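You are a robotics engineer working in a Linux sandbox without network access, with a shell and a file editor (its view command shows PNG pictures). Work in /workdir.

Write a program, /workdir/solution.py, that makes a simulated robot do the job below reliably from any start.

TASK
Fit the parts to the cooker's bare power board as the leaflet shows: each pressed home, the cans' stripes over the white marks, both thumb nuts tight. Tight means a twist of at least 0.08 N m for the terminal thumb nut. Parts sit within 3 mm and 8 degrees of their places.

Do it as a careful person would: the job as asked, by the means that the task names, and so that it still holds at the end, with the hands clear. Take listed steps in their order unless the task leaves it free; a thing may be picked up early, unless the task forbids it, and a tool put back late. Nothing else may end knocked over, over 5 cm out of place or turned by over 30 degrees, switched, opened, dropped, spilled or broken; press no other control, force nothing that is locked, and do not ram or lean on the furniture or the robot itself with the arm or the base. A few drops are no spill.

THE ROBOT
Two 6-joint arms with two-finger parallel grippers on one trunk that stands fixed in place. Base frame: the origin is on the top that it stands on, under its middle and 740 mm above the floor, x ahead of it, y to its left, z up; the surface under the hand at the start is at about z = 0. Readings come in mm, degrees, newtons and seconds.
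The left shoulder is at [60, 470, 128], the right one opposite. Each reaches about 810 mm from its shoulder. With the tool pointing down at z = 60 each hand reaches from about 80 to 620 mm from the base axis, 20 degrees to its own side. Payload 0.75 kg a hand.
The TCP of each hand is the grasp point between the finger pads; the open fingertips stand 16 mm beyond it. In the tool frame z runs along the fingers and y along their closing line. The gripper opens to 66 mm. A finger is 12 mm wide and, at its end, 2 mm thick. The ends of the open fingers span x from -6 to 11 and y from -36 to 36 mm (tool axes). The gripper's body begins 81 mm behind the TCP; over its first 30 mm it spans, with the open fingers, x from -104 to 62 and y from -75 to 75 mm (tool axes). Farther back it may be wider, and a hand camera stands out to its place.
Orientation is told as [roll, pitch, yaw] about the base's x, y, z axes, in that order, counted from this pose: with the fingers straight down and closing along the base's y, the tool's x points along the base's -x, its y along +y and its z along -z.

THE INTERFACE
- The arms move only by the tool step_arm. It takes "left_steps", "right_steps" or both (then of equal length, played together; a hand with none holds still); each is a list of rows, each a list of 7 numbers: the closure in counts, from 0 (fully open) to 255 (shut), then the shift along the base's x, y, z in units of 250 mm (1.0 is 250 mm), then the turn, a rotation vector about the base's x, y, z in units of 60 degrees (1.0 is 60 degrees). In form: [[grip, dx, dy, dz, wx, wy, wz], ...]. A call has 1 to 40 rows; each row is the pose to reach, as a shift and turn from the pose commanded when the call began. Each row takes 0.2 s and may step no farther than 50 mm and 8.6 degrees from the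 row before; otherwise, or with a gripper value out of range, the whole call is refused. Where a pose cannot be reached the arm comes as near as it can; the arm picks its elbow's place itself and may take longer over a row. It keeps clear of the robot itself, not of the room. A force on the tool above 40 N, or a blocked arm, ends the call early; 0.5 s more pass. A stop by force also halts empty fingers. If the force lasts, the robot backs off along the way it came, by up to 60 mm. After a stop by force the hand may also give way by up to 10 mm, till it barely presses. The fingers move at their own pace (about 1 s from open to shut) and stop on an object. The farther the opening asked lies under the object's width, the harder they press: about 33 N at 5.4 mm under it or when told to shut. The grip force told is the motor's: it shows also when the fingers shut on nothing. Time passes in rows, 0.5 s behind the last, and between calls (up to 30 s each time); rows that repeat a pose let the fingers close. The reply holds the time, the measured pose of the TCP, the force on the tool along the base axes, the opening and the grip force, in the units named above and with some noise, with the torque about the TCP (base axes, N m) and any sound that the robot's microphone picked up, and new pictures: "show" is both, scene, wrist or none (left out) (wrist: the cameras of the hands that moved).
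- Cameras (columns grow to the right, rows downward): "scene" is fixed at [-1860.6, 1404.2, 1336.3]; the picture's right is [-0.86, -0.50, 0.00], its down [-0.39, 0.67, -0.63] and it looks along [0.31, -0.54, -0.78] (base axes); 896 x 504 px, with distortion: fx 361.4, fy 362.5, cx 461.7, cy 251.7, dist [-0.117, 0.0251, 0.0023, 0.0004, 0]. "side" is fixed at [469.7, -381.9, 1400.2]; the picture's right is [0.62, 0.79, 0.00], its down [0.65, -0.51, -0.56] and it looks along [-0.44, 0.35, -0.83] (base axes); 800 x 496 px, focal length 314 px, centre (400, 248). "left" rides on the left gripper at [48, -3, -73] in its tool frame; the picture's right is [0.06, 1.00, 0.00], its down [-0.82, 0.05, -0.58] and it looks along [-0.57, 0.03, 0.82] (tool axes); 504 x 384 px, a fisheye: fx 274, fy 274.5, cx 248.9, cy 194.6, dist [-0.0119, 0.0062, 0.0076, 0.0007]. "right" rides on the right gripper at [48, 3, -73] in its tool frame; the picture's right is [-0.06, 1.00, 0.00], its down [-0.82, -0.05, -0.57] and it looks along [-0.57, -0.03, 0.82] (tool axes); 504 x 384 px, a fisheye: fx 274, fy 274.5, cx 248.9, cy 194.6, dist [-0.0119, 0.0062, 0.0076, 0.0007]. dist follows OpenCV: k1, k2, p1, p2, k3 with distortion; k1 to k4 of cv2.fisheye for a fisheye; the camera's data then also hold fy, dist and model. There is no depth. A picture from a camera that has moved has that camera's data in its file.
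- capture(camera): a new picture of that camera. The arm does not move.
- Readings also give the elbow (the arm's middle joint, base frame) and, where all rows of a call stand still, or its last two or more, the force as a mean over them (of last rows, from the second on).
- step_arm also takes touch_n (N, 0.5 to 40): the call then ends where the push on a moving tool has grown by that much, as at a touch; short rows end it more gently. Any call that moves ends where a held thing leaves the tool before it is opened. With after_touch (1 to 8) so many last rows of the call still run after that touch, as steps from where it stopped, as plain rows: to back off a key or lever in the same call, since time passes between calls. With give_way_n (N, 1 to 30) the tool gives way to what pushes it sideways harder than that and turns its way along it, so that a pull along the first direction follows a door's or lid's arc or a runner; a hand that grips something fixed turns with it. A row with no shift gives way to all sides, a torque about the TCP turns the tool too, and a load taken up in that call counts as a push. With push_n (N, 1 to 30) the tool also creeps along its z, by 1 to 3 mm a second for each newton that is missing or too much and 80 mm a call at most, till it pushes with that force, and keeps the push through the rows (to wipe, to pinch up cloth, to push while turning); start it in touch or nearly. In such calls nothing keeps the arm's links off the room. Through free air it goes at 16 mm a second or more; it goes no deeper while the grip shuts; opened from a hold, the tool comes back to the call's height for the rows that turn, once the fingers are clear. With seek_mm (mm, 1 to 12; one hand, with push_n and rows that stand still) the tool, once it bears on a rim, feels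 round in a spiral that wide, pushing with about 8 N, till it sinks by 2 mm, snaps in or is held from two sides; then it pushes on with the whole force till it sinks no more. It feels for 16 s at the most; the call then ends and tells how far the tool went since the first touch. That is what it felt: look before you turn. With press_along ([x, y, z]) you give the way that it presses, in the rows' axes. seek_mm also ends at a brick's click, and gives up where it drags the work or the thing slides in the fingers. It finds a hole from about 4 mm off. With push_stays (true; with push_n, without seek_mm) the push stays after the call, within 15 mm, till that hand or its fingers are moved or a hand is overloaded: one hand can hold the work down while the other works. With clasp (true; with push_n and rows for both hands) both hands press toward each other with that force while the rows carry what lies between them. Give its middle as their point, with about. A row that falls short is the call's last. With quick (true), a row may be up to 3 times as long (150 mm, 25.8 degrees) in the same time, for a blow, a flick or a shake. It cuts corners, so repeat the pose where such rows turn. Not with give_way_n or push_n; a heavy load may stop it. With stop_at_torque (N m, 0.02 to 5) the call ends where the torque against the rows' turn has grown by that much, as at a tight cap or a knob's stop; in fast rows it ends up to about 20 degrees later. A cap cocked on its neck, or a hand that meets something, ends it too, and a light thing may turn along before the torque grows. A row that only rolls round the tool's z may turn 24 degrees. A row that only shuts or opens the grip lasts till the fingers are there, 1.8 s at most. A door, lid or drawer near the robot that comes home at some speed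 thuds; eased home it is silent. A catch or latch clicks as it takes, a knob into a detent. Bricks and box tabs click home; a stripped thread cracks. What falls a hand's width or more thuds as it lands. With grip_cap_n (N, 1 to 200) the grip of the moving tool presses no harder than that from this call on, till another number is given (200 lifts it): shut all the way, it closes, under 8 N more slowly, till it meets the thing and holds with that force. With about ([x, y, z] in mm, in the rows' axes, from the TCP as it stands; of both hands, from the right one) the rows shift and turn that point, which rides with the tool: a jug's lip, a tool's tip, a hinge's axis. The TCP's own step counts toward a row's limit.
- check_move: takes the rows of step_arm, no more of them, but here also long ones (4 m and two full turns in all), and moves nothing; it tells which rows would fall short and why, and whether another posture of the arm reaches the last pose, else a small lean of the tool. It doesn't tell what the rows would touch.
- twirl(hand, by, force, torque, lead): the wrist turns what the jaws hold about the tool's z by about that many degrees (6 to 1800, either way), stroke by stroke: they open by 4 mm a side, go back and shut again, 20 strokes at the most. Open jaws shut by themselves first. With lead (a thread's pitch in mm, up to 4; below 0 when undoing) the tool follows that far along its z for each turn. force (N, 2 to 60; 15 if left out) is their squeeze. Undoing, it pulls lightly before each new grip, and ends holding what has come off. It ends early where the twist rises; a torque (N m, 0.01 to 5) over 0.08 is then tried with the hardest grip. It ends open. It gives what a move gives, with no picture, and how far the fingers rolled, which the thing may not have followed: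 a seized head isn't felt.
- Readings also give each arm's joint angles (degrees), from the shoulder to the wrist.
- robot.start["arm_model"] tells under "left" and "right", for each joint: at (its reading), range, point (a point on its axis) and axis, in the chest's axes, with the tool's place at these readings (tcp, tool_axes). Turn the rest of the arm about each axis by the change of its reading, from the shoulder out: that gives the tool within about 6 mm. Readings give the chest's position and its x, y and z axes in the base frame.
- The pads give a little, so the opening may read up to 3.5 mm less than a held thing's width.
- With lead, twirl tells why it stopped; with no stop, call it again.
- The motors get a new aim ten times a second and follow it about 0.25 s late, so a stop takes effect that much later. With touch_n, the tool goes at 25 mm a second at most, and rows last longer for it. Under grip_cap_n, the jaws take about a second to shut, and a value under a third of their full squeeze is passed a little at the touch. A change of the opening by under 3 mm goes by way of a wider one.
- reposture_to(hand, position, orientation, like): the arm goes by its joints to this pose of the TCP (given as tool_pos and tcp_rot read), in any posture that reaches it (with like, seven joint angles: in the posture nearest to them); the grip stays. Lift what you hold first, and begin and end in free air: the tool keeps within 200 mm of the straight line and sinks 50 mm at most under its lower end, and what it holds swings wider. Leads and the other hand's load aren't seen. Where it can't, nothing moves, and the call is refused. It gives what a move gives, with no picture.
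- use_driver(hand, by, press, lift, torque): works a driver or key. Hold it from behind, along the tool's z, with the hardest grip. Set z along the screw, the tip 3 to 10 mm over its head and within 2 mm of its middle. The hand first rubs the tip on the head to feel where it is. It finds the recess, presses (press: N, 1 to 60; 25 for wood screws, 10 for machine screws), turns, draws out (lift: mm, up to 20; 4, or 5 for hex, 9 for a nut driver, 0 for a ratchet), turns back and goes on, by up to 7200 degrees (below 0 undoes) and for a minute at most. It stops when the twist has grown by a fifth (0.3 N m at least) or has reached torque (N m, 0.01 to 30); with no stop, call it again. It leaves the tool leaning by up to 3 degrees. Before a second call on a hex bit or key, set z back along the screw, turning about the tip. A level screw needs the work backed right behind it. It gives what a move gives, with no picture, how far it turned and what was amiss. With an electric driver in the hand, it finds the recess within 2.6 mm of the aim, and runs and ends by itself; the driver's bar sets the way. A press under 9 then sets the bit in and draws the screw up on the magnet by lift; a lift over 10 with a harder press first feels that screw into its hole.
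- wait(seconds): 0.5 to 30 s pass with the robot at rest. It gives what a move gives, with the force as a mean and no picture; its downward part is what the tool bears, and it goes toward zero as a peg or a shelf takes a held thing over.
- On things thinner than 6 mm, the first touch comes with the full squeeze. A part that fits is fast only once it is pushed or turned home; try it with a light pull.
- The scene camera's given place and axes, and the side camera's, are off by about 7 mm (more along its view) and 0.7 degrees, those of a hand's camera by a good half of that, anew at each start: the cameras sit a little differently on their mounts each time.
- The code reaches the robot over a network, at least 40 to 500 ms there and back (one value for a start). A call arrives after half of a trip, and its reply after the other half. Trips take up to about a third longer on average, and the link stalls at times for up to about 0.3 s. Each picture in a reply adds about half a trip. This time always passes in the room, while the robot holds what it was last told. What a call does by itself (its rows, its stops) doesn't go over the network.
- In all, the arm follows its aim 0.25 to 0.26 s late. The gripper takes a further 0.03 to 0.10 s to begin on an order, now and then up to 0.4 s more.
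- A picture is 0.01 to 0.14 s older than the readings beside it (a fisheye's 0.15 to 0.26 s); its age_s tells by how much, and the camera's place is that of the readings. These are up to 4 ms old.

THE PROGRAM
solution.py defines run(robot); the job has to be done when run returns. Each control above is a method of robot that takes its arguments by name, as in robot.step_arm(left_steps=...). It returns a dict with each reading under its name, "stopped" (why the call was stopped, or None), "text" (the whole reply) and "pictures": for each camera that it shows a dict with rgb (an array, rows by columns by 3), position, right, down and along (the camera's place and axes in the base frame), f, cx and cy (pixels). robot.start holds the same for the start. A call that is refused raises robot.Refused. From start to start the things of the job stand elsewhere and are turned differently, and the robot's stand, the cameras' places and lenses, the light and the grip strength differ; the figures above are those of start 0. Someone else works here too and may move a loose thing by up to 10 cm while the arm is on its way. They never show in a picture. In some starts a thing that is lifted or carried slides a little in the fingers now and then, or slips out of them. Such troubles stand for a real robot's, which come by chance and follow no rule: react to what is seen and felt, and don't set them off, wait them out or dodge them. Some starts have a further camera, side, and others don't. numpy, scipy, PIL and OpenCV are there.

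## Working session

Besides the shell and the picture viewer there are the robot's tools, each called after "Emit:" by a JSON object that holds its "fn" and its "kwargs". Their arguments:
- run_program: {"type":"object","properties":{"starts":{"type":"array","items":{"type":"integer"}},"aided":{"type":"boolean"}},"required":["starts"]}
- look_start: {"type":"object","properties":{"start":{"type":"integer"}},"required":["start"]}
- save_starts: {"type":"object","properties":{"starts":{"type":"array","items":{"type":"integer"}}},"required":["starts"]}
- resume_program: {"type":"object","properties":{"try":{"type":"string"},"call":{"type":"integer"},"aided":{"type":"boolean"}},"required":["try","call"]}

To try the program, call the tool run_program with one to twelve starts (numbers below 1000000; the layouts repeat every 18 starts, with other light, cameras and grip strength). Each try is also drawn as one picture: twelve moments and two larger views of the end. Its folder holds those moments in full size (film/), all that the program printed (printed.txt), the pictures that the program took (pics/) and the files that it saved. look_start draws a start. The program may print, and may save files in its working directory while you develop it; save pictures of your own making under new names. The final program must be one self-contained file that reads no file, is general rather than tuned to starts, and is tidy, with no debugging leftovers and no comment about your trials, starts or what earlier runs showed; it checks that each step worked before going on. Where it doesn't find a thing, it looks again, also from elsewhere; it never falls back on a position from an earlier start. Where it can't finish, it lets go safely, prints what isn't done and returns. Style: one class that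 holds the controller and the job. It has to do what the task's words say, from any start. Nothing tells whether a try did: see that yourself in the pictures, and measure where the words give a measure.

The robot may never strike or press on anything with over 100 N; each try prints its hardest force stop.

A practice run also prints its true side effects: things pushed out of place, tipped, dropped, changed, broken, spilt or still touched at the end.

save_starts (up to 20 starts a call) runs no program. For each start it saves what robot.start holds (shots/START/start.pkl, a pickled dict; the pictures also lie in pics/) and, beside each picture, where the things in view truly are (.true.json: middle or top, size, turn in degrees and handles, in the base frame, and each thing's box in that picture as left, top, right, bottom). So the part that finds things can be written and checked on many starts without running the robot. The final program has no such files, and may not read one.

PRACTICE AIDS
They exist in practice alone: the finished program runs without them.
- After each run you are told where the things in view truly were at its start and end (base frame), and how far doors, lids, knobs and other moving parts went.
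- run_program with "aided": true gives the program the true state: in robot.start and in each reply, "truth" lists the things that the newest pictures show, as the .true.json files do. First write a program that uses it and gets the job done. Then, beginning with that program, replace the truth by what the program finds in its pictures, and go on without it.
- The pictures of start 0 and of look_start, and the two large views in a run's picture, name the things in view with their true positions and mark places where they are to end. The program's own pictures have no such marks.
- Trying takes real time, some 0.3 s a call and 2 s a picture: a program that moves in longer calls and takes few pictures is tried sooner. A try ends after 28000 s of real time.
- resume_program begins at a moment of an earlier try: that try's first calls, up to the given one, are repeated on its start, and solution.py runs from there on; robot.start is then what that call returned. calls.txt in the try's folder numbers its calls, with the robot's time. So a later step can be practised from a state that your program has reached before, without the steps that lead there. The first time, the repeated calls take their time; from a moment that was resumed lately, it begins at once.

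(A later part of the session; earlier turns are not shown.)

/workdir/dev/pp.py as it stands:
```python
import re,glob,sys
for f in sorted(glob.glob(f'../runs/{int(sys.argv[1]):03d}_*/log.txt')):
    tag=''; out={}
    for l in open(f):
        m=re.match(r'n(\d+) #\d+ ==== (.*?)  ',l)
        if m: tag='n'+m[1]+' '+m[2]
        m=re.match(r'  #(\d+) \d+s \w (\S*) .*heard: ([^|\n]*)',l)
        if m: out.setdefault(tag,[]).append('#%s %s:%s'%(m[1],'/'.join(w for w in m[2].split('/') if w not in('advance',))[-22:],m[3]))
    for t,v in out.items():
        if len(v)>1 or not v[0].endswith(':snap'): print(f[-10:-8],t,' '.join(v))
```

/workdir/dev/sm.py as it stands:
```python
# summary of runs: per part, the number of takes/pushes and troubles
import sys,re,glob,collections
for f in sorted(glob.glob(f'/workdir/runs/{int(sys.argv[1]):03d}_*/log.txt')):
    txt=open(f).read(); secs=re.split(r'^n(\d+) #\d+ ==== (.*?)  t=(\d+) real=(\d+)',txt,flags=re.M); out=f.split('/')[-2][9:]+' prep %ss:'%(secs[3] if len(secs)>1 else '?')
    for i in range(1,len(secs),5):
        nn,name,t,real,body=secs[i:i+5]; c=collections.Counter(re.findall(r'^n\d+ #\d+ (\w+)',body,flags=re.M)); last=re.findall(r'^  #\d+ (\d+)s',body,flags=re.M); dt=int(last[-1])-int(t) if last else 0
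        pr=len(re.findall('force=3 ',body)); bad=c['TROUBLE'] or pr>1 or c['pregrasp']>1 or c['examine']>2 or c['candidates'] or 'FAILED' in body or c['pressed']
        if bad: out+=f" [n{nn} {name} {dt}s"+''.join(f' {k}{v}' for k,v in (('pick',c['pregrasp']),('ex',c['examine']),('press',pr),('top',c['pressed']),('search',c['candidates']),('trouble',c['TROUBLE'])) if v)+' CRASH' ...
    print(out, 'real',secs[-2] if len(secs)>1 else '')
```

```bash
cd /workdir; cat src/35_parts.py src/20_kit.py
```

```text
# --------------------------------------------------------- finding the parts

MAT_COLOUR = np.array([120, 150, 123])
# The shares of a part's outline that have to show for it to be recognised, and to be taken as still there.
RECOGNISED, STILL_THERE = 0.48, 0.3
GROUNDS = ('mat', 'wood', 'foam', 'board', 'slate')
IN_SHADE = 1 << PAINT['brown'] | 1 << PAINT['black']
SHADES = 40
SHADE_OF = np.round((np.sqrt(np.arange(256) + 20) - 20 ** 0.5) / (275 ** 0.5 - 20 ** 0.5) * (SHADES - 1)).astype(int)
ATTITUDES = Rotation.random(700, random_state=0).as_matrix()
HALF_TURNS = Rotation.create_group('D2').as_matrix()
SWIVELS = np.vstack([turn(axis, np.arange(30, 360, 30)) for axis in (X, Y, Z)])
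ROLLS = np.vstack([turn(X, flip) @ turn(Z, np.arange(0, 360, 15)) for flip in (0, 180)])


def palette(gain):
    """For each colour, the log-likelihood of each paint, in a camera with this gain."""
    random, count, tables = np.random.default_rng(0), 30000, []
    for name, (colour, darkest, brightest, gloss) in PAINTS.items():
        shade = random.uniform(darkest, brightest, (count, 1))
        tint = np.exp(random.normal(0, 1, (count, 3)) * (0.015 + 0.05 * np.maximum(1 - shade, 0)))
        sheen = gloss * random.random((count, 1)) ** 2.5 * np.ones(3)
        if name not in GROUNDS:
            sheen[::3] = random.choice([PAINTS[ground][0] for ground in GROUNDS[:3]], count // 3)
            sheen[::3] *= random.uniform(0.08, 0.35, (count // 3, 1))
        rgb = np.hypot(colour * shade * tint, sheen) * gain
        counts, _ = np.histogramdd(SHADE_OF[np.minimum(rgb, 255).astype(int)], [np.arange(SHADES + 1)] * 3)
        tables.append(np.log(ndimage.gaussian_filter(counts / count, 0.7, mode='nearest') + 3e-6))
    return np.float32(np.stack(tables, -1))


def on_patch(patch, points):
    seen = points @ patch.matrix[:, :3].T + patch.matrix[:, 3]
    return seen[..., :2] / seen[..., 2:]


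def draw_hull(canvas, patch, points, value):
    pixels = on_patch(patch, points[(points - patch.eye) @ patch.axes[:, Z] > 15])
    if len(pixels) > 2:
        cv2.fillConvexPoly(canvas, cv2.convexHull(np.int32(pixels.round())), value)


def striped(image, period):
    """From 0 to 1: how strongly an image shows stripes that are at most so many pixels apart."""
    disc = cv2.getStructuringElement(cv2.MORPH_ELLIPSE, (2 * int(period / 2) + 1,) * 2)
    ripple = cv2.morphologyEx(image, cv2.MORPH_CLOSE, disc) - cv2.morphologyEx(image, cv2.MORPH_OPEN, disc)
    return np.clip(cv2.morphologyEx(ripple, cv2.MORPH_OPEN, disc) / 4 - 0.15, 0, 1)


def patch_of(view, centre, reach, scenery, coarseness=1.0):
    """A flat picture of the surroundings of a point, and how much each paint stands out from the scenery in it."""
    eye = view.pose[:3, 3]
    along = unit(centre - eye)
    right = unit(np.cross(view.pose[:3, Y], along))
    patch = Record(eye=eye, axes=np.c_[right, np.cross(along, right), along], distance=norm(centre - eye))
    focal = view.lens.focal[0] / coarseness
    patch.step = patch.distance / focal
    half = int(reach / patch.step)
    patch.matrix = np.array([[focal, 0, half], [0, focal, half], [0, 0, 1]]) @ inverse(pose(patch.axes, eye))[:3]
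    pixels = project(view, apply(pose(patch.axes, centre), grid((half, half), 1) * patch.step))
    rgb, patch.free = sample(view.rgb, pixels), sample(view.free, pixels)
    shades = SHADE_OF[rgb]
    patch.free[[0, -1]] = patch.free[:, [0, -1]] = 0
    patch.image = blur(shades, 0.6)
    expected = np.full(patch.free.shape, -1, np.int32)
    for thing in scenery:
        there, nearer = box_distance(apply(thing.into, [centre, centre - 10 * along]), thing.half)
        behind = nearer > there or thing.high[Z] < max(centre[Z], FOAM_Z + 3)
        draw_hull(expected, patch, thing.corners, int(behind) * (thing.paints | IN_SHADE))
        draw_hull(expected, patch, thing.top, int(behind) * thing.paints)
    patch.free &= cv2.erode(np.uint8(expected != 0), np.ones((5, 5)))
    likely = view.arm.palette[shades[..., 0], shades[..., 1], shades[..., 2]].transpose(2, 0, 1)
    light = rgb.sum(2, np.float32)
    for paint in (PAINT[name] for name in GROUNDS[:3]):
        bare = (expected == 1 << paint) & (patch.free > 0) & (likely[paint] > -9)
        if bare.sum() > 50:
            likely[paint] -= np.clip((0.6 - light / np.median(light[bare])) / 0.05, 0, 4)
    slack = np.ones((2 * int(1.5 / patch.step + 1) + 1,) * 2)
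    possible = np.array([cv2.dilate(np.uint8(expected >> paint & 1), slack) for paint in PAINT.values()])
    evidence = np.clip((likely - (likely - 4 + 4 * possible).max(0) - 0.15) / 3, -1, 1)
    metal, stripes = np.maximum(evidence[PAINT['metal']], -0.7) / 2, striped(patch.image[..., 1], 6 / patch.step)
    evidence[PAINT['metal']], evidence[PAINT['fins']] = metal - stripes / 2, (metal + stripes) / 2
    patch.evidence = evidence * patch.free
    return patch


def cover(patches, skin, poses):
    """For each pose, the area (mm2) in which a part so posed explains the colours better than the scenery does."""
    total = 0
    telling = np.float32(np.clip(2 * poses[:, Z, :3] @ unit(skin.normals).T - 0.5, 0.1 + 0.9 * (skin.paints != PAINT['metal']), 1))
    for patch in patches:
        M, eyes = np.float32(patch.matrix @ poses), np.float32(apply(inverse(poses), [patch.eye])[:, 0])
        u, v, depth = (M[..., :3] @ skin.points.T + M[..., 3:]).swapaxes(0, 1)
        u, v = (np.clip(w / depth + 0.5, 0, len(patch.free) - 1).astype(np.int32) for w in (u, v))
        facing = np.maximum(eyes @ skin.normals.T - (skin.points * skin.normals).sum(1), 0)
        total += (telling * facing / (depth * depth * depth) * patch.evidence[skin.paints, v, u]).sum(1) * patch.distance ** 2
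    return total / len(patches)


def centred(kind, R, middle):
    return pose(R, middle - R @ kind.middle)


def middle_of(kind, T):
    return apply(T, [kind.middle])[..., 0, :]


def rough_poses(patches, kind, middle, count):
    """Unlike poses near a point that explain the colours well, the best first, and their scores."""
    random = np.random.default_rng(0)

    def improve(poses, strides):
        for stride in strides:
            noise = random.normal(0, stride, (len(poses), 14, 6)) * (np.arange(14) > 0)[:, None]
            R = spin(noise[..., 3:].reshape(-1, 3) * 70 / kind.radius).reshape(-1, 14, 3, 3) @ poses[:, None, :3, :3]
            trials = centred(kind, R, middle_of(kind, poses)[:, None] + noise[..., :3])
            scores = cover(patches, kind.skins[0], trials.reshape(-1, 4, 4)).reshape(-1, 14)
            poses = trials[range(len(poses)), scores.argmax(1)]
        order = np.argsort(-scores.max(1))
        return poses[order], scores.max(1)[order]

    for wanted, strides in ((4, (4, 4, 3, 2, 1.5)), (count, (2, 2, 1.5, 1.2, 1, 0.7, 0.5))):
        poses, chosen = centred(kind, ATTITUDES[:60 * wanted], middle), []
        scores = cover(patches, kind.skins[0], poses)
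        for _ in range(wanted):
            chosen.append(poses[scores.argmax()])
            scores[(poses[:, :3, :3] * chosen[-1][:3, :3]).sum((1, 2)) > 2.6] = -np.inf
        poses, scores = improve(np.array(chosen), strides)
        middle = middle_of(kind, poses[0])
    return poses, scores


def strokes_seen(patch, kind, T):
    """Which strokes of a part's outline show in a patch."""
    outline = kind.outline
    sight = unit(apply(inverse(T), [patch.eye]) - outline.points)
    a, b = (outline.normals * sight[:, None]).sum(2).T
    seen = (a * b < 0) | outline.sharp & (np.maximum(a, b) >= 0)
    origins = outline.points + 0.15 * unit(outline.normals.sum(1))
    seen[seen] = np.isinf(cast(kind.solids, origins[seen], sight[seen])[0])
    return np.flatnonzero(seen)


def trace(patch, kind, T, seen, reach):
    """Looks within reach (mm) to both sides of each stroke for its edge or wire."""
    points, wire = apply(T, kind.outline.points[seen]), kind.outline.wire[seen]
    pin = wire & (kind.outline.points[seen, Z] < 0)
    pixels, reach = on_patch(patch, points), max(reach, 1.3 * patch.step)
    ways = on_patch(patch, points + kind.outline.ways[seen] @ T[:3, :3].T) - pixels
    across = unit(ways)[:, ::-1] * (1, -1)
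    steps = np.arange(-int(3 * reach / patch.step) - 6, int(3 * reach / patch.step) + 7) / 2
    profile = sample(patch.image, pixels[:, None] + across[:, None] * steps[:, None])
    before, after = profile[:, 5:-5] - profile[:, :-10], profile[:, 5:-5] - profile[:, 10:]
    ridge = np.maximum(norm(before + after) - norm(before - after), 0) / 2 * (pin[:, None] | (before[..., 1] > 0))
    strength = np.where(wire[:, None], ridge, norm(profile[:, 7:-3] - profile[:, 3:-7]))
    offsets = steps[6:-6] * patch.step
    peak = (strength[:, 1:-1] >= strength[:, :-2]) & (strength[:, 1:-1] >= strength[:, 2:])
    merit = peak * (1 - 1 / (1 + (strength[:, 1:-1] / 2.2) ** 2)) * np.exp(-(offsets / reach) ** 2)
    index, best = np.arange(len(seen)), merit.argmax(1)
    nudge = np.clip(summit(*(strength[index, best + i] for i in range(3))), -0.5, 0.5)
    return Record(points=points, offsets=offsets[best] + nudge * patch.step / 2, merit=merit[index, best],
                  across=across, spots=pixels * patch.step, pin=pin,
                  lengths=norm(ways) * patch.step * sample(patch.free, pixels), whole=norm(ways).sum() * patch.step)


def doubt_of(along, about, frame=EYE):
    """The covariance of a pose that may be off by so much along and about the axes of a frame."""
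    axes = np.kron(np.eye(2), frame[:3, :3]) * np.r_[along * np.ones(3), about * np.ones(3)]
    return axes @ axes.T


UPRIGHT = doubt_of((1.8, 1.8, 0.7), (0.5, 0.5, 2))


def refine(patches, kind, T, doubt=doubt_of(30, 90), reaches=(2.5, 2.5, 1.5, 1.5, 0.8, 0.8)):
    """Moves a pose, as far as the doubt about it allows, until the outline lies on the edges."""
    moved, prior = np.zeros(6), np.linalg.inv(doubt)
    for index, reach in enumerate(reaches):
        if index % 3 == 0:
            seen = [strokes_seen(patch, kind, T) for patch in patches]
        middle, A, b = middle_of(kind, T), prior + np.diag([1, 1, 1, 0.02, 0.02, 0.02]), -prior @ moved
        for patch, strokes in zip(patches, seen):
            found = trace(patch, kind, T, strokes, reach)
            sight = (found.points - patch.eye) @ patch.axes
            across = np.c_[found.across, -(found.across * sight[:, :2]).sum(1) / sight[:, Z]] @ patch.axes.T
            J = np.hstack([across, np.radians(np.cross(found.points - middle, across))])
            weighted = J.T * found.lengths * found.merit
            A, b = A + weighted @ J, b + weighted @ found.offsets
        step = np.linalg.solve(A, b)
        T, moved = centred(kind, spin(step[3:]) @ T[:3, :3], middle + step[:3]), moved + step
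    return T


def crowding(found):
    """For each stroke, how many lines of the outline run together there in the picture."""
    sideways, lengthwise = found.across @ found.spots.T, found.across @ (found.spots[:, ::-1] * (1, -1)).T
    apart = (sideways - sideways.diagonal()[:, None]) ** 2 + (lengthwise - lengthwise.diagonal()[:, None]) ** 2 / 16
    return np.maximum(np.exp(-apart) * (found.across @ found.across.T) ** 2 @ found.lengths / 7, 1)


def likeness(patches, kind, T):
    """A score for how well a pose explains the colours, the edges and the pins; and the share of its outline that is found."""
    found = [trace(patch, kind, T, strokes_seen(patch, kind, T), 0.8) for patch in patches]
    lengths = np.concatenate([each.lengths / crowding(each) for each in found]) / len(patches)
    merit, pin = (np.concatenate([getattr(each, name) for each in found]) for name in ('merit', 'pin'))
    score = cover(patches, kind.skins[1], T[None])[0] / 4 + lengths @ np.where(pin, 5 * (merit - 0.15), merit - 0.3)
    return score, lengths @ merit / max(lengths.sum(), 0.5 * np.mean([each.whole for each in found]))


def in_foam(T):
    return T[Z, Z] > 0.97 and abs(T[Z, 3] - FOAM_Z) < 3.5


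def unrest(kind, T, scenery):
    """A penalty for a pose in which a part floats, or sinks into the scenery."""
    if kind.faint or T[Z, Z] > 0.95 and T[Z, 3] > kind.seat - 3:
        return 0
    points = kind.points[kind.points[:, Z] >= 0] if in_foam(T) else kind.points
    return 3 * np.clip(abs(distances(apply(T, points), scenery).min()) - 2, 0, 8)


def same_way(kind, A, B):
    """Whether two poses of a part differ by little more than its symmetry."""
    R = A[:3, :3].T @ B[:3, :3]
    return R[Z, Z] > 0.9 and (kind.name == 'nut' or (abs(R[X, X]) if kind.either_way else R[X, X]) > 0.9)


def gap(kind, A, B):
    """How far apart the middles of two poses of a part are, and the angle between the poses."""
    return norm(middle_of(kind, A) - middle_of(kind, B)), norm(spin_vector(A[..., :3, :3] @ B[:3, :3].T))


def best_pose(patches, kind, starts, penalty=lambda T: 0):
    """The pose that fits best, sought from some starts; its score; and its lead over all unlike poses."""
    def ranked(poses):
        return sorted(((T, likeness(patches, kind, T)[0] - penalty(T)) for T in poses), key=lambda fit: -fit[1])

    def twins(T, turns):
        return centred(kind, T[:3, :3] @ turns, middle_of(kind, T))

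    def polished(poses):
        rough = ranked(refine(patches, kind, T, reaches=(3, 2, 1.2)) for T in poses)
        return ranked(refine(patches, kind, T) for T, _ in rough[:6])

    random, fits, scores = np.random.default_rng(0), polished(starts), [-np.inf] * 2
    while fits[0][1] > scores[-2] + 2 and len(scores) < 9:
        T, score = fits[0]
        scores.append(score)
        trials = twins(T, np.vstack([random.choice(SWIVELS, 16, False), spin(random.normal(0, 150 / kind.radius, (20, 3)))]))
        trials[:, :3, 3] += random.normal(0, 1, (len(trials), 3)) * random.uniform(0, 3, (len(trials), 1))
        alike = ranked(twins(T, ROLLS if kind.round else HALF_TURNS))[:4]
        fits = sorted(fits + polished(trials) + polished(twin for twin, _ in alike), key=lambda fit: -fit[1])
    alike = ranked(twins(fits[0][0], ROLLS if kind.round else HALF_TURNS))
    T, score = alike[0]
    if kind.name == 'fuse':
        T = max(twins(T, turn(X, np.arange(360))), key=lambda twin: twin[Z, Z])
    return T, score, score - max(s for other, s in fits + alike if not same_way(kind, T, other))


def shifted_pose(patches, kind, T, ways, doubt):
    """The pose that fits best among those that are turned about as T and lie near it, shifted in one of some ways."""
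    fits = [refine(patches, kind, shift(*way) @ T, doubt) for way in ways.reshape(-1, 3)]
    return max(fits, key=lambda fit: likeness(patches, kind, fit)[0] - gap(kind, fit, T)[0])


def plan_view(views, points, scenery):
    """For each paint, how much it stands out at some points in the views, the steep views counting most."""
    total, weights = np.zeros((len(PAINTS),) + points.shape[:-1], np.float32), 0.02
    for view in views:
        centre = on_level(view, view.lens.centre * (1, 0.8), BOARD_Z + 5)
        patch = patch_of(view, centre, 1.2 * norm(centre - view.pose[:3, 3]), scenery, 2)
        sight = unit(points - patch.eye)
        ahead = sight @ patch.axes[:, Z] > 0.4
        pixels = np.where(ahead[..., None], on_patch(patch, points), 0)
        weight = sample(patch.free, pixels) * sight[..., Z] ** 6
        total += weight * np.array([sample(np.maximum(evidence, 0), pixels) for evidence in patch.evidence])
        weights += weight
    return total / weights


def best_views(views, spot, count):
    """The views that show a spot best."""
    def merit(view):
        around = spot + grid((12, 12), 6)
        return sample(view.free, project(view, around)).mean() ** 2 / norm(view.pose[:3, 3] - spot)
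    return [view for view in sorted(views, key=merit, reverse=True)[:count] if merit(view) > 0.0005]


def find_leaflet(views, plank):
    """The pose of the leaflet's front edge: where, behind the plank, no view shows the mat."""
    points, mat = apply(plank @ shift(y=220), grid((400, 90), 1)), -0.01
    for view in views:
        shades = SHADE_OF[view.rgb]
        seen = np.float32(view.arm.palette[shades[..., 0], shades[..., 1], shades[..., 2]].argmax(2) == PAINT['mat'])
        mat = np.maximum(mat, sample(cv2.medianBlur(seen, 5) * view.free, project(view, points)))
    wanted = np.ones((50, 451), np.float32)
    wanted[15:, 15:-15] = -0.5
    fits = []
    for yaw in np.arange(-6, 6.5, 0.5):
        turned = cv2.warpAffine(mat, cv2.getRotationMatrix2D((400, 90), yaw, 1), mat.shape[::-1], borderMode=cv2.BORDER_REPLICATE)
        _, score, _, (x, y) = cv2.minMaxLoc(cv2.matchTemplate(turned, wanted, cv2.TM_CCORR))
        fits.append((score, plank @ pose(turn(Z, yaw), (0, 220, 0)) @ shift(x - 175, y - 79)))
    return max(fits, key=lambda fit: fit[0])[1]


# ------------------------------------------------------------------- the kit

PLANK_Z, FOAM_Z, BOARD_Z = 12.0, 21.0, 42.0
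PIN = 7.0
POSTS, POST_Z, STUD_Z = [(87, 8), (87, -44)], 56.0, 64.0
FUSE_CLIPS = [(-84.5, -52), (-59.5, -52)]
STANDS, FUSE_RESTS = [(20, -119), (70, -119)], [(-62.5, -120), (-37.5, -120)]

# Each paint's colour in full light, its darkest and brightest shade, and the most white that it mirrors.
PAINTS = {
    'black': ((60, 56, 51), 0.2, 1.4, 170), 'navy': ((58, 62, 118), 0.25, 1.2, 130),
    'blue': ((85, 145, 230), 0.2, 1.1, 170), 'brown': ((125, 72, 48), 0.3, 1.1, 130),
    'yellow': ((232, 190, 36), 0.3, 1.15, 130), 'brass': ((225, 165, 45), 0.2, 1.2, 110),
    'copper': ((150, 70, 28), 0.1, 1.2, 60), 'green': ((85, 170, 88), 0.25, 1.1, 70),
    'white': ((230, 222, 212), 0.35, 1.2, 0), 'metal': ((215, 203, 186), 0.12, 1.5, 60),
    'mat': ((102, 140, 112), 0.2, 1.35, 130), 'wood': ((220, 176, 124), 0.2, 1.25, 110),
    'foam': ((225, 170, 166), 0.25, 1.2, 90), 'board': ((224, 186, 100), 0.3, 1.2, 220),
    'slate': ((78, 86, 94), 0.3, 1.3, 90), 'fins': ((215, 203, 186), 0.12, 1.5, 60)}
PAINT = {name: index for index, name in enumerate(PAINTS)}


def box(size, z=0.0, y=0.0):
    return np.array(list(product((-0.5, 0.5), (-0.5, 0.5), (0, 1)))) * size + (0, y, z)


def drum(profile, axis=Z, z=0.0, angles=np.arange(0, 360, 12)):
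    """Corners of a turned shape; its profile lists diameters and their places along the axis."""
    rings = [(turn(Z, angles) @ (diameter / 2, 0, along)) for diameter, along in profile]
    return np.roll(np.vstack(rings), axis - Z, axis=1) + (0, 0, z)


def solid(paint, corners):
    hull = ConvexHull(corners)
    return Record(paint=PAINT[paint], hull=hull, planes=np.unique(hull.equations.round(5), axis=0))


def cast(solids, origins, ways):
    """For each ray: how far it goes to the first solid, and that solid's normal and paint there."""
    reach, normals, paints = np.full(len(origins), np.inf), np.zeros(origins.shape), np.zeros(len(origins), int)
    for s in solids:
        slope = ways @ s.planes[:, :3].T + 1e-9
        t = -(origins @ s.planes[:, :3].T + s.planes[:, 3]) / slope
        entering, leaving = np.where(slope < 0, t, -np.inf), np.where(slope > 0, t, np.inf).min(1)
        hit = (np.maximum(entering.max(1), 0) < leaving) & (entering.max(1) < reach)
        reach[hit], normals[hit], paints[hit] = entering[hit].max(1), s.planes[entering[hit].argmax(1), :3], s.paint
    return reach, normals, paints


def skin_of(solids, low, high, count):
    """Points all over some solids, with paints and with normals as long as the areas they stand for."""
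    cells = np.maximum(np.round((high - low) * count / np.cbrt(np.prod(high - low))), 3).astype(int)
    step, pieces = (high - low) / cells, []
    for axis, sign in product((X, Y, Z), (-1, 1)):
        lines = [low[i] + step[i] * (np.arange(cells[i]) + 0.5) if i != axis else [-99.0 * sign] for i in range(3)]
        origins, way = np.array(list(product(*lines))), EYE[axis] * sign
        reach, normals, paints = cast(solids, origins, way[None])
        hit = np.isfinite(reach)
        areas = abs(normals[hit, axis:axis + 1]) * np.prod(step) / step[axis]
        pieces.append((origins[hit] + reach[hit, None] * way, normals[hit] * areas, paints[hit]))
    points, normals, paints = map(np.concatenate, zip(*pieces))
    return Record(points=np.float32(points), normals=np.float32(normals), paints=paints)


def outline_of(solids, wires, spacing):
    """Short strokes along the edges of some solids and along thin wires."""
    edges = [(a, b, np.zeros((2, 3))) for a, b in np.reshape(wires, (-1, 2, 3))]
    for hull in (s.hull for s in solids if s.paint != PAINT['fins']):
        for face, corner in product(range(len(hull.simplices)), range(3)):
            normals = hull.equations[[face, hull.neighbors[face, corner]], :3]
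            if face < hull.neighbors[face, corner] and normals[0] @ normals[1] < 0.999:
                edges.append((*hull.points[np.delete(hull.simplices[face], corner)], normals))
    strokes = []
    for a, b, normals in edges:
        count = int(np.ceil(norm(b - a) / (spacing if norm(b - a) > PIN else 1.5)))
        strokes += [(a + (b - a) * (i + 0.5) / count, (b - a) / count, normals) for i in range(count)]
    points, ways, normals = map(np.array, zip(*strokes))
    return Record(points=points, ways=ways, normals=normals, wire=~normals.any((1, 2)),
                  sharp=(normals[:, 0] * normals[:, 1]).sum(1) < 0.6)


def kind_of(name, places, solids, grips, pins=(), either_way=True, ribs=(), seat=BOARD_Z, rests=(), entry=PIN, faint=False):
    """A kind of part.  Its first solid has its most telling paint; rests are the spots on the plank that are made for it."""
    paints, solids = [paint for paint, _ in solids], [solid(*each) for each in solids]
    corners = np.vstack([s.hull.points for s in solids])
    low, high = corners.min(0), corners.max(0)
    wires = [((x, y, -0.8), (x, y, 0.8 - PIN)) for x, y in pins] + list(ribs)
    skins = [skin_of(solids, low, high, count) for count in (6, 16)]
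    tips = [(x, y, z) for x, y in pins for z in (-PIN, -PIN / 2, -1.2)]
    points = np.vstack([skins[0].points[::3], *tips, *(s.hull.points[::1 + len(s.hull.points) // 30] for s in solids)])
    return Record(name=name, places=places, seat=seat, rests=rests, solids=solids, paints=paints, pins=list(pins),
                  grips=grips, round=grips[0].axis is None, either_way=either_way, size=high - low,
                  faint=faint, entry=entry,
                  middle=(low + high) / 2, radius=norm(high - low) / 2, low=low - (0, 0, PIN * bool(pins)), high=high,
                  outline=outline_of(solids, wires, norm(high - low) / 16), skins=skins, points=points)


def grip(axis, width, x=(0,), y=(0,), z=(0,)):
    """Where the pads may meet on a part, closing along an axis of it or, with None, along any diameter."""
    return Record(axis=axis, width=width, pads=np.array(list(product(x, y, z)), float))


def row(*xs, y=0.0):
    return [(x, y) for x in xs]


def brick(paint, length, width, height):
    x, z = (5 - length / 2, 0, length / 2 - 5), (4.5, height / 2, height - 4.5)
    y = (4 - width / 2, 0, width / 2 - 4) if width > 10 else (0,)
    return ([(paint, box((length, width, height)))],
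            [grip(X, length, y=y, z=z), grip(Y, width, x=x, z=z), grip(Z, height, y=y, z=(height / 2,))])


def can(paint, diameter, height):
    stripe = [drum([(diameter + 0.1, 0.05), (diameter + 0.1, height + 0.05)], angles=np.arange(144, 217, 12)),
              drum([(0.7 * diameter, height + 0.05)], angles=(144, 216))]
    return ([(paint, drum([(diameter, 0), (diameter, height)])), ('white', np.vstack(stripe)),
             ('metal', drum([(0.7 * diameter, height - 2), (0.7 * diameter, height + 0.1)]))],
            [grip(None, diameter, z=(3.5, height / 2, height - 3.5))])


def clip_leg(side):
    flare = [box((12.5, 0.7, 0), 4, 5.65 * side), box((12.5, 0.7, 0), 0, 7 * side)]
    return [('metal', box((12.5, 0.7, 9.8), 4, 5.65 * side)), ('metal', np.vstack(flare)[::2])]


RING = [(20 + 11 * np.cos(a), 5.6 * np.sin(a)) for a in np.linspace(-1.5, 1.5, 7)]
KINDS = {kind.name: kind for kind in (
    kind_of('rectifier', [(48, 29.2)], *brick('black', 30, 5, 22), row(-12, -4, 4, 12), rests=[(175, 25, 32)]),
    kind_of('transistor', [(8, 29.2)], *brick('black', 16, 5, 22), row(-5.4, 0, 5.4), rests=[(235, -85, 32)]),
    kind_of('heat sink', [(30, 47)],
            [('fins', box((75.9, 19, 23.8), y=4.9)), ('metal', box((76, 30, 3))), ('metal', box((76, 3, 24), y=-13.5)),
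             ('metal', box((76, 1.2, 24), y=14.4))],
            [grip(Y, 30, x=(-24, -5.5, 10, 24), z=(5, 12, 20.5)), grip(Y, 19.6, x=(-4,), y=(5.2,), z=(22,)),
             grip(Z, 24, x=(-16, -4, 8), y=(-9, 0, 9), z=(12,))],
            row(-30, 22, y=5), either_way=False, ribs=[((-37, y, 23.9), (37, y, 23.9)) for y in (-4, 0.6, 5.2, 9.8)]),
    kind_of('clip', [(48, 30.85), (8, 30.85)], [('metal', box((12.5, 12, 0.7), 13.8)), *clip_leg(1), *clip_leg(-1)],
            [grip(Y, 12, z=(6, 13)), grip(X, 12.5, y=(-4, 4), z=(4,))],
            seat=53, entry=13, rests=[(x, y, 26.2) for x, y in STANDS], faint=True),
    kind_of('nut', POSTS, [('brass', drum([(16, 3), (16, 11)])), ('brass', drum([(10, 0), (10, 4)])),
                           ('copper', drum([(5.4, 4), (5.4, 11.05)]))], [grip(None, 16, z=(7,))], seat=POST_Z, entry=STUD_Z - POST_Z),
    kind_of('varistor', [(-28, -52)],
            [('blue', drum([(14.5, -2.6), (15.6, -1.5), (15.6, 1.5), (14.5, 2.6)], Y, 9.5)), ('blue', box((10, 4, 4)))],
            [grip(Y, 5, x=(-3.5, 0, 3.5), z=(6, 12)), grip(X, 16, z=(9.5,))], row(-3.75, 3.75), rests=[(-240, -30, 29.7)]),
    kind_of('fuse', [(-72, -52)],
            [('white', drum([(6.2, -10), (6.2, 10)], X, 3.2))] + [('metal', drum([(6.4, x), (6.4, x + 6)], X, 3.2)) for x in (-16, 10)],
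            [grip(Y, 6.2, z=(3.2, 4.5))], seat=45.8, entry=10, rests=[(*np.mean(FUSE_RESTS, 0), 24.8)], faint=True),
    kind_of('transformer', [(6, -14)],
            [('green', box((10, 14, 10.3), 4.2)), ('black', box((18.4, 16, 2.5))), ('black', box((19, 7, 15), 2))],
            [grip(X, 19, z=(4, 8.5, 13)), grip(Y, 14, z=(10.5,))], row(-6, 6, y=-5) + row(-6, 6, y=5)),
    kind_of('buzzer', [(43, -12)], [('black', drum([(14, 0), (14, 10)]))], [grip(None, 14, z=(2.5, 5, 7.5))], row(-3.8, 3.8)),
    kind_of('blue can', [(8, -50), (41, -50)], *can('navy', 12.5, 20), row(-2.5, 2.5), either_way=False),
    kind_of('brown can', [(-32, -20)], *can('brown', 16, 25), row(-3.75, 3.75), either_way=False),
    kind_of('yellow box', [(-78, -18)], *brick('yellow', 31, 13, 22), row(-13.5, 13.5)),
    kind_of('blue box', [(-45, 14)], *brick('blue', 36, 14, 25), row(-15, 15)),
    kind_of('black box', [(-45, 50)], *brick('black', 36, 17, 27), row(-15, 15)),
    kind_of('choke', [(-87, 32)], [('copper', drum(RING, X, 18.6, np.arange(0, 360, 15))), ('black', box((14, 26, 3)))],
            [grip(Y, 31, x=(-1.5, 1.5), z=(18.6,)), grip(X, 11.5, z=(28.5,)), grip(X, 11.5, y=(-10, 10), z=(18.6,)),
             grip(Z, 34.2, x=(-1.5, 1.5), z=(17.1,))], [(0, -9), (0, 9)]),
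)}
SEARCH_ORDER = ['fuse', 'clip', 'varistor', 'rectifier', 'transistor', 'blue box', 'yellow box', 'choke', 'heat sink',
                'brown can', 'black box', 'transformer', 'blue can', 'nut', 'buzzer']
```

```bash
cd /workdir; cat src/10_geometry.py | sed -n 60,177p; cat src/25_hand.py; ls dev runs | head -150 | tr '\n' ' '
```

```text
def wrap(degrees):
    return (degrees + 180) % 360 - 180


# ---------------------------------------------------------------- kinematics

UPPER_ARM, FOREARM, HAND = np.array([59.55, 0, 300]), 300.0, 199.7
WRIST_TO_TOOL = turn(Y, 90)
JOINT_MIN = np.array([-170, -99, 33, -170, 14, -169])
JOINT_MAX = np.array([170, 65, 172, 170, 121, 169])


def links(arm, q):
    """Poses of the six links, each at its joint, and of the tool."""
    q = np.moveaxis(q * arm.sense, -1, 0)
    waist = turn(Z, q[0])
    upper = waist @ turn(Y, q[1])
    fore = upper @ turn(Y, q[2] - 90)
    rolled = fore @ turn(X, q[3])
    bent = rolled @ turn(Y, q[4])
    hand = bent @ turn(X, q[5])
    elbow = arm.shoulder + upper @ UPPER_ARM
    wrist = elbow + fore[..., X] * FOREARM
    return [pose(waist, arm.shoulder), pose(upper, arm.shoulder), pose(fore, elbow),
            pose(rolled, wrist), pose(bent, wrist), pose(hand, wrist),
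            pose(hand @ WRIST_TO_TOOL, wrist + hand[..., X] * HAND)]


def forward(arm, q):
    return links(arm, q)[-1]


def backward(arm, T):
    """Joint angles for tool poses, the elbow up and the wrist not flipped; NaN where the arm is too short."""
    wrist = T[..., :3, 3] - T[..., :3, Z] * HAND - arm.shoulder
    upper, span = norm(UPPER_ARM), norm(wrist)
    span = np.where((span > 100) & (span < upper + FOREARM - 2), span, np.nan)
    rise = np.degrees(np.arcsin(wrist[..., Z] / span))
    lift = np.degrees(np.arccos((upper ** 2 + span ** 2 - FOREARM ** 2) / (2 * upper * span)))
    dip = np.degrees(np.arccos((FOREARM ** 2 + span ** 2 - upper ** 2) / (2 * FOREARM * span))) - rise
    q0 = bearing(wrist)
    q1 = 90 - rise - lift - np.degrees(np.arctan2(UPPER_ARM[X], UPPER_ARM[Z]))
    M = (turn(Z, q0) @ turn(Y, dip)).swapaxes(-1, -2) @ T[..., :3, :3] @ WRIST_TO_TOOL.T
    q3 = np.degrees(np.arctan2(M[..., 1, 0], -M[..., 2, 0]))
    q4 = np.degrees(np.arccos(np.clip(M[..., 0, 0], -1, 1)))
    q5 = np.degrees(np.arctan2(M[..., 0, 1], M[..., 0, 2]))
    return np.stack([q0, q1, dip + 90 - q1, q3, q4, q5], -1) * arm.sense


def within_limits(q, margin=0):
    """Whether the joints are in their ranges, and the elbow does not stick out over the bench's end."""
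    overhang = -np.sin(np.radians(q[..., 0])) * np.sin(np.radians(q[..., 1])) * UPPER_ARM[Z]
    return ((q > JOINT_MIN + margin) & (q < JOINT_MAX - margin)).all(-1) & (overhang < 115 - margin)


def jacobian(arm, q, point):
    """Motion of a point of the hand (mm; rows 0 to 2) and its turn for a degree of each joint."""
    frames = links(arm, q)[:6]
    axes = np.array([T[:3, axis] for T, axis in zip(frames, (Z, Y, Y, X, Y, X))]) * arm.sense[:, None]
    levers = point - np.array([T[:3, 3] for T in frames])
    return np.vstack([np.radians(np.cross(axes, levers)).T, axes.T])


def weight_torques(arm, q):
    """Rough torques (N m) of the arm's own weight about its joints."""
    frames = links(arm, q)
    masses = ((1, 0.79, UPPER_ARM * 0.7), (2, 0.74, (186, 0, 0)), (4, 0.12, (47, 0, 0)), (5, 0.85, (105, 0, 18)))
    torques = np.zeros(np.shape(q))
    for link, mass, centre in masses:
        centre = apply(frames[link], [centre])[..., 0, :]
        for joint, axis in enumerate((Z, Y, Y, X, Y, X)[:link + 1]):
            a, lever = frames[joint][..., :3, axis], centre - frames[joint][..., :3, 3]
            torques[..., joint] += 0.00981 * mass * (a[..., Y] * lever[..., X] - a[..., X] * lever[..., Y])
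    return torques * arm.sense


# -------------------------------------------------------------------- lenses

def distortion(lens, angle):
    k, a = lens.dist, angle * angle
    return 1 + a * (k[0] + a * (k[1] + a * (k[2] + a * k[3])))


def to_pixels(lens, points):
    """Pixels of points that are given in a fisheye camera's frame."""
    radius = np.hypot(points[..., X], points[..., Y]) + 1e-9
    angle = np.arctan2(radius, points[..., Z])
    return points[..., :2] * (angle * distortion(lens, angle) / radius)[..., None] * lens.focal + lens.centre


def to_rays(lens, pixels):
    plane = (np.asarray(pixels) - lens.centre) / lens.focal
    angle = radius = norm(plane) + 1e-9
    for _ in range(5):
        angle = radius / distortion(lens, angle)
    return np.concatenate([plane * (np.sin(angle) / radius)[..., None], np.cos(angle)[..., None]], -1)


def project(view, points):
    return to_pixels(view.lens, (points - view.pose[:3, 3]) @ view.pose[:3, :3])


def on_level(view, pixels, z):
    """Where the rays of pixels meet the level z."""
    rays = to_rays(view.lens, pixels) @ view.pose[:3, :3].T
    return view.pose[:3, 3] + rays * (z - view.pose[Z, 3]) / np.minimum(rays[..., Z:], -0.05)


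def sample(image, pixels):
    """An image's values at pixels of any shape, interpolated; zero outside."""
    flat = pixels.reshape(-1, 2).astype(np.float32)
    count = len(flat)
    flat = np.concatenate([flat, np.zeros((512 - count % 512, 2), np.float32)]).reshape(-1, 512, 2)
    values = cv2.remap(image, flat, None, cv2.INTER_LINEAR)
    return values.reshape((-1,) + image.shape[2:])[:count].reshape(pixels.shape[:-1] + image.shape[2:])


# ------------------------------------------------- the hand and its obstacles

# Cross-sections of a finger in the tool's frame: z, x from and to, and y from and to, counted from its pad.
FINGER = np.array([(16, -1.5, 8.5, 0, 1.5), (11, -4, 10, 0, 4), (5, -7, 11.5, 0.5, 7.5), (-2, -10.5, 13, 1, 11),
                   (-10, -14, 16, 2, 15), (-20, -18, 19, 3, 20), (-32, -22, 23, 4, 24), (-45, -27, 30, 5, 26),
                   (-58, -25, 25, 5, 26), (-75, -24, 24, 3, 28)])
PAD = np.array([3.5, 0, 12.5])
# The hand's body as boxes, each from its lowest to its highest corner.
HAND_BODY = [((-38, -75, -115), (35, 75, -78)), ((-104, -28, -160), (-38, 28, -90)),
             ((32, -18, -100), (62, 18, -66)), ((-35, -35, -230), (35, 35, -115))]
FAR = 30.0


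def box_points(low, high, spacing):
    """Points all over the surface of a box."""
    axes = [np.linspace(a, b, int(np.ceil((b - a) / spacing)) + 1) for a, b in zip(low, high)]
    points = np.stack(np.meshgrid(*axes), -1).reshape(-1, 3)
    return points[((points == low) | (points == high)).any(1)]


BODY_POINTS = np.vstack([box_points(low, high, 26) for low, high in HAND_BODY])


def finger_points(opening):
    """Points on the fingers, by finger and cross-section."""
    return np.array([[[(x, side * (opening / 2 + y), z) for x in np.linspace(x0, x1, 4) for y in ys]
                      for z, x0, x1, *ys in FINGER] for side in (-1, 1)])


def hand_shape(opening, load=()):
    """Points on the hand and on what it holds, with the room that each point needs."""
    points = np.vstack([BODY_POINTS, finger_points(opening).reshape(-1, 3), np.reshape(load, (-1, 3))])
    return Record(points=points, room=np.clip(-points[:, Z] / 20, 0, 4))


def free_pixels(view, opening):
    """Which pixels of a hand's picture are not hidden by its own fingers."""
    free = np.zeros(view.rgb.shape[:2], np.uint8)
    cv2.circle(free, view.lens.centre.astype(int).tolist(), 292, 1, -1)
    for finger in to_pixels(view.lens, apply(inverse(view.mount), finger_points(opening))):
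        for pair in zip(finger, finger[1:]):
            cv2.fillConvexPoly(free, cv2.convexHull(np.vstack(pair).round().astype(np.int32)), 0)
    return cv2.erode(free, np.ones((7, 7)), borderValue=0)


def block(frame, low, high, *paints):
    """A box between two corners in a frame, and the paints that it may show; any, if none is named."""
    points = box_points(low, high, 150)
    corners = apply(frame, points)
    return Record(into=inverse(frame @ pose(EYE, np.add(low, high) / 2)), half=np.subtract(high, low) / 2,
                  low=corners.min(0), high=corners.max(0), corners=corners, top=corners[points[:, Z] == high[Z]],
                  paints=sum(1 << PAINT[name] for name in set(paints or PAINTS)))


def box_distance(offsets, half):
    outside = abs(offsets) - half
    return norm(np.maximum(outside, 0)) + np.minimum(outside.max(-1), 0)


def distances(points, blocks):
    """From each point to the nearest obstacle, up to FAR; negative inside one."""
    flat = points.reshape(-1, 3)
    order = np.argsort(flat[:, Z])
    x, y, z = flat[order].T.copy()
    nearest = np.full(len(flat), FAR)
    lows, highs = np.reshape([(b.low, b.high) for b in blocks], (-1, 2, 3)).swapaxes(0, 1)
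    close = ((lows - FAR < flat.max(0, initial=-1e9)) & (highs + FAR > flat.min(0, initial=1e9))).all(1)
    for b in compress(blocks, close):
        end = np.searchsorted(z, b.high[Z] + FAR)
        near = order[:end][(x[:end] > b.low[X] - FAR) & (x[:end] < b.high[X] + FAR)
                           & (y[:end] > b.low[Y] - FAR) & (y[:end] < b.high[Y] + FAR)]
        nearest[near] = np.minimum(nearest[near], box_distance(apply(b.into, flat[near]), b.half))
    return nearest.reshape(points.shape[:-1])


def clearance(tools, shape, blocks):
    """The room that the hand has at each of some tool poses."""
    return (distances(apply(tools, shape.points), blocks) - shape.room).min(-1)


def hand_blocks(tool, opening):
    fingers = finger_points(opening)
    pieces = np.concatenate([fingers[:, 1:], fingers[:, :-1]], 2).reshape(-1, 2 * fingers.shape[2], 3)
    return [block(tool, low, high) for low, high in HAND_BODY + list(zip(pieces.min(1), pieces.max(1)))]


def back_blocks(plank, leaflet, half_width):
    """The wall behind the bench and the leaflet that leans before it."""
    return [block(plank, (-750, 370, 0), (750, 520, 750)), block(leaflet, (-half_width, 60, 0), (half_width, 195, 60)),
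            block(leaflet @ pose(turn(X, 54)), (-half_width, 0, -1), (half_width, 330, 0)),
            block(leaflet @ pose(turn(X, 54)), (-half_width, 60, -80), (half_width, 330, 0))]


def plank_blocks(plank):
    blocks = [block(plank, (-300, -145, 0), (300, 135, PLANK_Z), 'wood')]
    blocks += [block(plank, (x - 61, -110, 10), (x + 61, 110, FOAM_Z), 'foam') for x in (-207.5, 207.5)]
    blocks += [block(plank, (x - 10, y - 4, 10), (x + 10, y + 4, 32), 'wood', 'white') for x, y in STANDS]
    return blocks + [block(plank, (x - 3, y - 6, 10), (x + 3, y + 6, 25), 'wood', 'metal') for x, y in FUSE_RESTS]


def board_blocks(board):
    blocks = [block(board, (-118, -83, 10), (118, 83, 18), 'slate', 'black')]
    blocks += [block(board, (-105, -70, 16), (105, 70, BOARD_Z), 'board', 'yellow', 'brass', 'white')]
    blocks += [block(board, (x - 6, y - 7, 16), (x + 6, y + 7, 45)) for x in (-106, 106) for y in (-63, 63)]
    blocks += [block(board, (x - 6.5, y - 6.5, 40), (x + 6.5, y + 6.5, POST_Z)) for x, y in POSTS]
    blocks += [block(board, (x - 2.5, y - 2.5, 50), (x + 2.5, y + 2.5, STUD_Z)) for x, y in POSTS]
    return blocks + [block(board, (x - 3, y - 5, 40), (x + 3, y + 5, 55)) for x, y in FUSE_CLIPS]


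dev: L M __pycache__ build.py crops.py dbg.py dims.py e0.py e1.py e2.py e3.py e4.py e5.py e6.py ed.py fake.py fit.sh fitk.py fm.py fo.py fr.py full.py ld.py m1.py mk_scene.py mock.py mont.py mos.py ms.sh nv.py ov.py p1.txt p2.txt pe.py plot.py pp.py pv.py r_fit.py scenes.pkl sfm.py show.py sm.py sur.sh t_cal.py t_cal2.py t_cal3.py t_cal4.py t_cal5.py t_clip.py t_feel.py t_fit.py t_none.py t_plan.py t_sur.py t_tip.py t_tip2.py t_tr.py tm.py tt.py xk.py xv.py z.py  runs: 002_start0 003_start0 003_start8 003_start9 004_start6 004_start8 004_start9 005_start12 005_start4 006_start0 006_start4 006_start9 007_start12 007_start4 007_start8 008_start0 008_start5 008_start9 009_start0 009_start12 009_start9 010_start20 010_start21 010_start22 011_start20 011_start23 012_start23 012_start24 012_start25 012_start26 012_start27 012_start28 012_start29 012_start30 013_start31 013_start32 013_start33 013_start34 013_start35 013_start36 013_start37 014_start21 015_start28 015_start33 016_start28 016_start33 017_start33 018_start33 019_start38 019_start39 019_start40 019_start42 019_start43 019_start44 019_start45 019_start47 m_start20 m_start21 m_start22 m_start23 m_start24 m_start25 m_start26 m_start27 m_start28 m_start29 m_start30 m_start31 m_start32 m_start33 m_start34 m_start35 m_start36 m_start37 
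```

```bash
cd /workdir/dev; cat L M; python3 sm.py 19 | cut -c1-260; grep -n "==== blue can" ../runs/019_start44/log.txt ../runs/019_start47/log.txt
```

```text
#!/bin/bash
# L run:start from to [pattern]
r=${1%:*}; s=${1#*:}; f=$(printf '/workdir/runs/%03d_start%s/log.txt' $r $s)
sed -n "/^n$2 /,/^n$3 /p" $f | grep -v '^  ' | grep -E "${4:-.}" | grep -vE "${5:-anchor}" | sed -E 's/-0\.0([] ])/0\1/g; s/\.0([] ])/\1/g; s/score=(-?[0-9]+)\.[0-9]+/sc=\1/; s/share=/sh=/; s/  / /g; s/sounds= //; s/best=0 //' | cut -c1-170
#!/bin/bash
./L "$1" $2 $3 "${4:-.}" "${5:-anchor|hover|misfit|push|====}" | sed -E 's/TRUE\[([^]]*)\]/T[\1]/; s/ #[0-9]+//; s/ F=.*//; s/ room=.*//; s/ width=.*//; s/stopped in row [0-9]+ \([a-z]+ hand\): //; s/; the commanded.*//' | python3 -c "
import sys,re
for l in sys.stdin: print(re.sub(r'(?<=[ ])([Trp]|at)\[(.*?)\]',lambda m:m[1]+'['+' '.join(str(round(float(x))) for x in m[2].split())+']',l.rstrip())[:130])"
38 prep 380s: [n78 heat sink 212s pick2 ex1 press2 top1 trouble1] [n121 clip 416s pick1 press9 top8 FAILED] [n301 nut 442s pick1 search1] [n460 blue can 374s pick4 ex3 press3 trouble1] [n572 yellow box 198s pick1 ex3 press1 trouble1] [n659 choke 143s pick1 ex1
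39 prep 430s: [n232 fuse 259s pick3 press6 top3 FAILED] [n351 buzzer 371s pick2 ex2 press7] [n454 blue can 428s pick2 ex3 press7] real 5564
40 prep 477s: [n55 transistor 318s pick2 ex5 press1] [n114 heat sink 1149s pick1 ex2 press2 top1 search13 trouble6] [n191 clip 186s pick1 press1 trouble8 FAILED] [n398 fuse 333s pick3 press6 top3 FAILED] [n510 transformer 249s pick1 ex3 press1 trouble2] [n543 
42 prep 395s: [n53 transistor 106s pick1 ex1 press2] [n87 heat sink 151s pick1 ex1 press2 top1] [n140 clip 245s pick1 ex3 trouble8 FAILED] [n319 transformer 139s pick1 ex1 press2] [n355 buzzer 163s pick1 ex1 press1 search1] [n383 blue can 145s pick1 ex1 press2
43 prep 422s: [n52 transistor 403s pick2 ex7 press1 trouble2] [n138 clip 485s pick1 ex11 trouble9 FAILED] [n192 clip 143s pick1 press2 top1] [n267 nut 657s pick3 ex2 search1] [n450 blue can 290s pick2 ex2 press1 search2 trouble1] [n536 yellow box 133s pick1 ex
44 prep 381s: [n73 heat sink 152s pick2 ex1 press2 top1 trouble1] [n143 clip 2094s pick1 press1 search17 trouble8 FAILED] [n433 varistor 247s pick1 press5 top4] [n563 buzzer 126s pick2 press1 trouble1] [n617 blue can 287s pick9 trouble9 FAILED] [n672 brown can
45 prep 460s: [n54 transistor 189s pick1 ex3 press1] [n95 heat sink 227s pick1 press5 top1] [n165 clip 123s pick1 press2 top1] [n199 clip 219s pick1 ex2 trouble8 FAILED] [n249 nut 476s pick1 search1] [n350 fuse 380s pick1 press9 top8 FAILED] [n485 buzzer 572s 
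47 prep 398s: [n76 heat sink 98s pick1 press2] [n107 clip 337s pick1 ex2 press6 top5] [n196 clip 195s pick1 ex1 press2 top1] [n390 buzzer 173s pick2 ex1 press1] [n421 blue can 467s pick2 ex3 press10] [n548 blue can 495s pick9 search2 trouble9 FAILED] [n661 blu
../runs/019_start44/log.txt:2905:n591 #1518 ==== blue can  t=4330 real=6027
../runs/019_start44/log.txt:3000:n617 #1573 ==== blue can  t=4448 real=6180
../runs/019_start47/log.txt:1654:n421 #973 ==== blue can  t=2491 real=3811
../runs/019_start47/log.txt:2059:n548 #1206 ==== blue can  t=2957 real=4710
```

```bash
cd /workdir/dev; python3 pp.py 19 | cut -c1-400 | head -30; grep -ho "heard: [^|]*" ../runs/019_*/log.txt | sort | uniq -c | sort -rn | head -20
```

```text
38 n121 clip #285 insert/press/push:snap, pop
39 n91 clip #214 insert/press/push:snap, pop #216 t/withdraw/set_opening:snap
39 n113 clip #244 insert/press/push:snap, pop #246 t/withdraw/set_opening:snap
39 n232 fuse #597 insert/press/push:snap #624 pick/slide:pop #637 insert/press/push:snap #666 pick/slide:pop #682 insert/press/push:snap
40 n114 heat sink #617 insert/press/push:snap #618 insert/press:pop #634 press_home/press/push:snap
40 n270 clip #723 insert/press/push:snap, pop #725 t/withdraw/set_opening:snap
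40 n398 fuse #1163 insert/press/push:snap #1196 pick/slide:pop #1213 insert/press/push:snap #1246 pick/slide:pop #1262 insert/press/push:snap
42 n87 heat sink #223 insert/press/push:snap #224 insert/press:pop #239 press_home/press/push:snap
42 n118 clip #274 insert/press/push:snap, pop #276 t/withdraw/set_opening:snap
43 n192 clip #569 insert/press/push:snap #570 insert/press:pop
43 n450 blue can #1158 hand_over/go/travel:thud  #1227 insert/press/push:snap
44 n73 heat sink #200 insert/press/push:snap #201 insert/press:pop #216 press_home/press/push:snap
44 n109 clip #274 insert/press/push:snap #275 insert/press:pop, pop #276 t/withdraw/set_opening:snap
45 n95 heat sink #294 insert/press/push:snap #295 insert/press:pop #310 press_home/press/push:snap
45 n165 clip #344 insert/press/push:snap, pop
47 n107 clip #260 insert/press/push:snap, pop
47 n196 clip #422 insert/press/push:snap, snap #423 insert/press:pop
47 n661 blue box #1531 insert/press/push:snap #1533 t/withdraw/set_opening:pop #1549 press_home/press/push:snap
    123 heard: snap
     22 heard: pop
     14 heard: snap, pop
      2 heard: thud 
      2 heard: pop, pop
      1 heard: snap, snap
```

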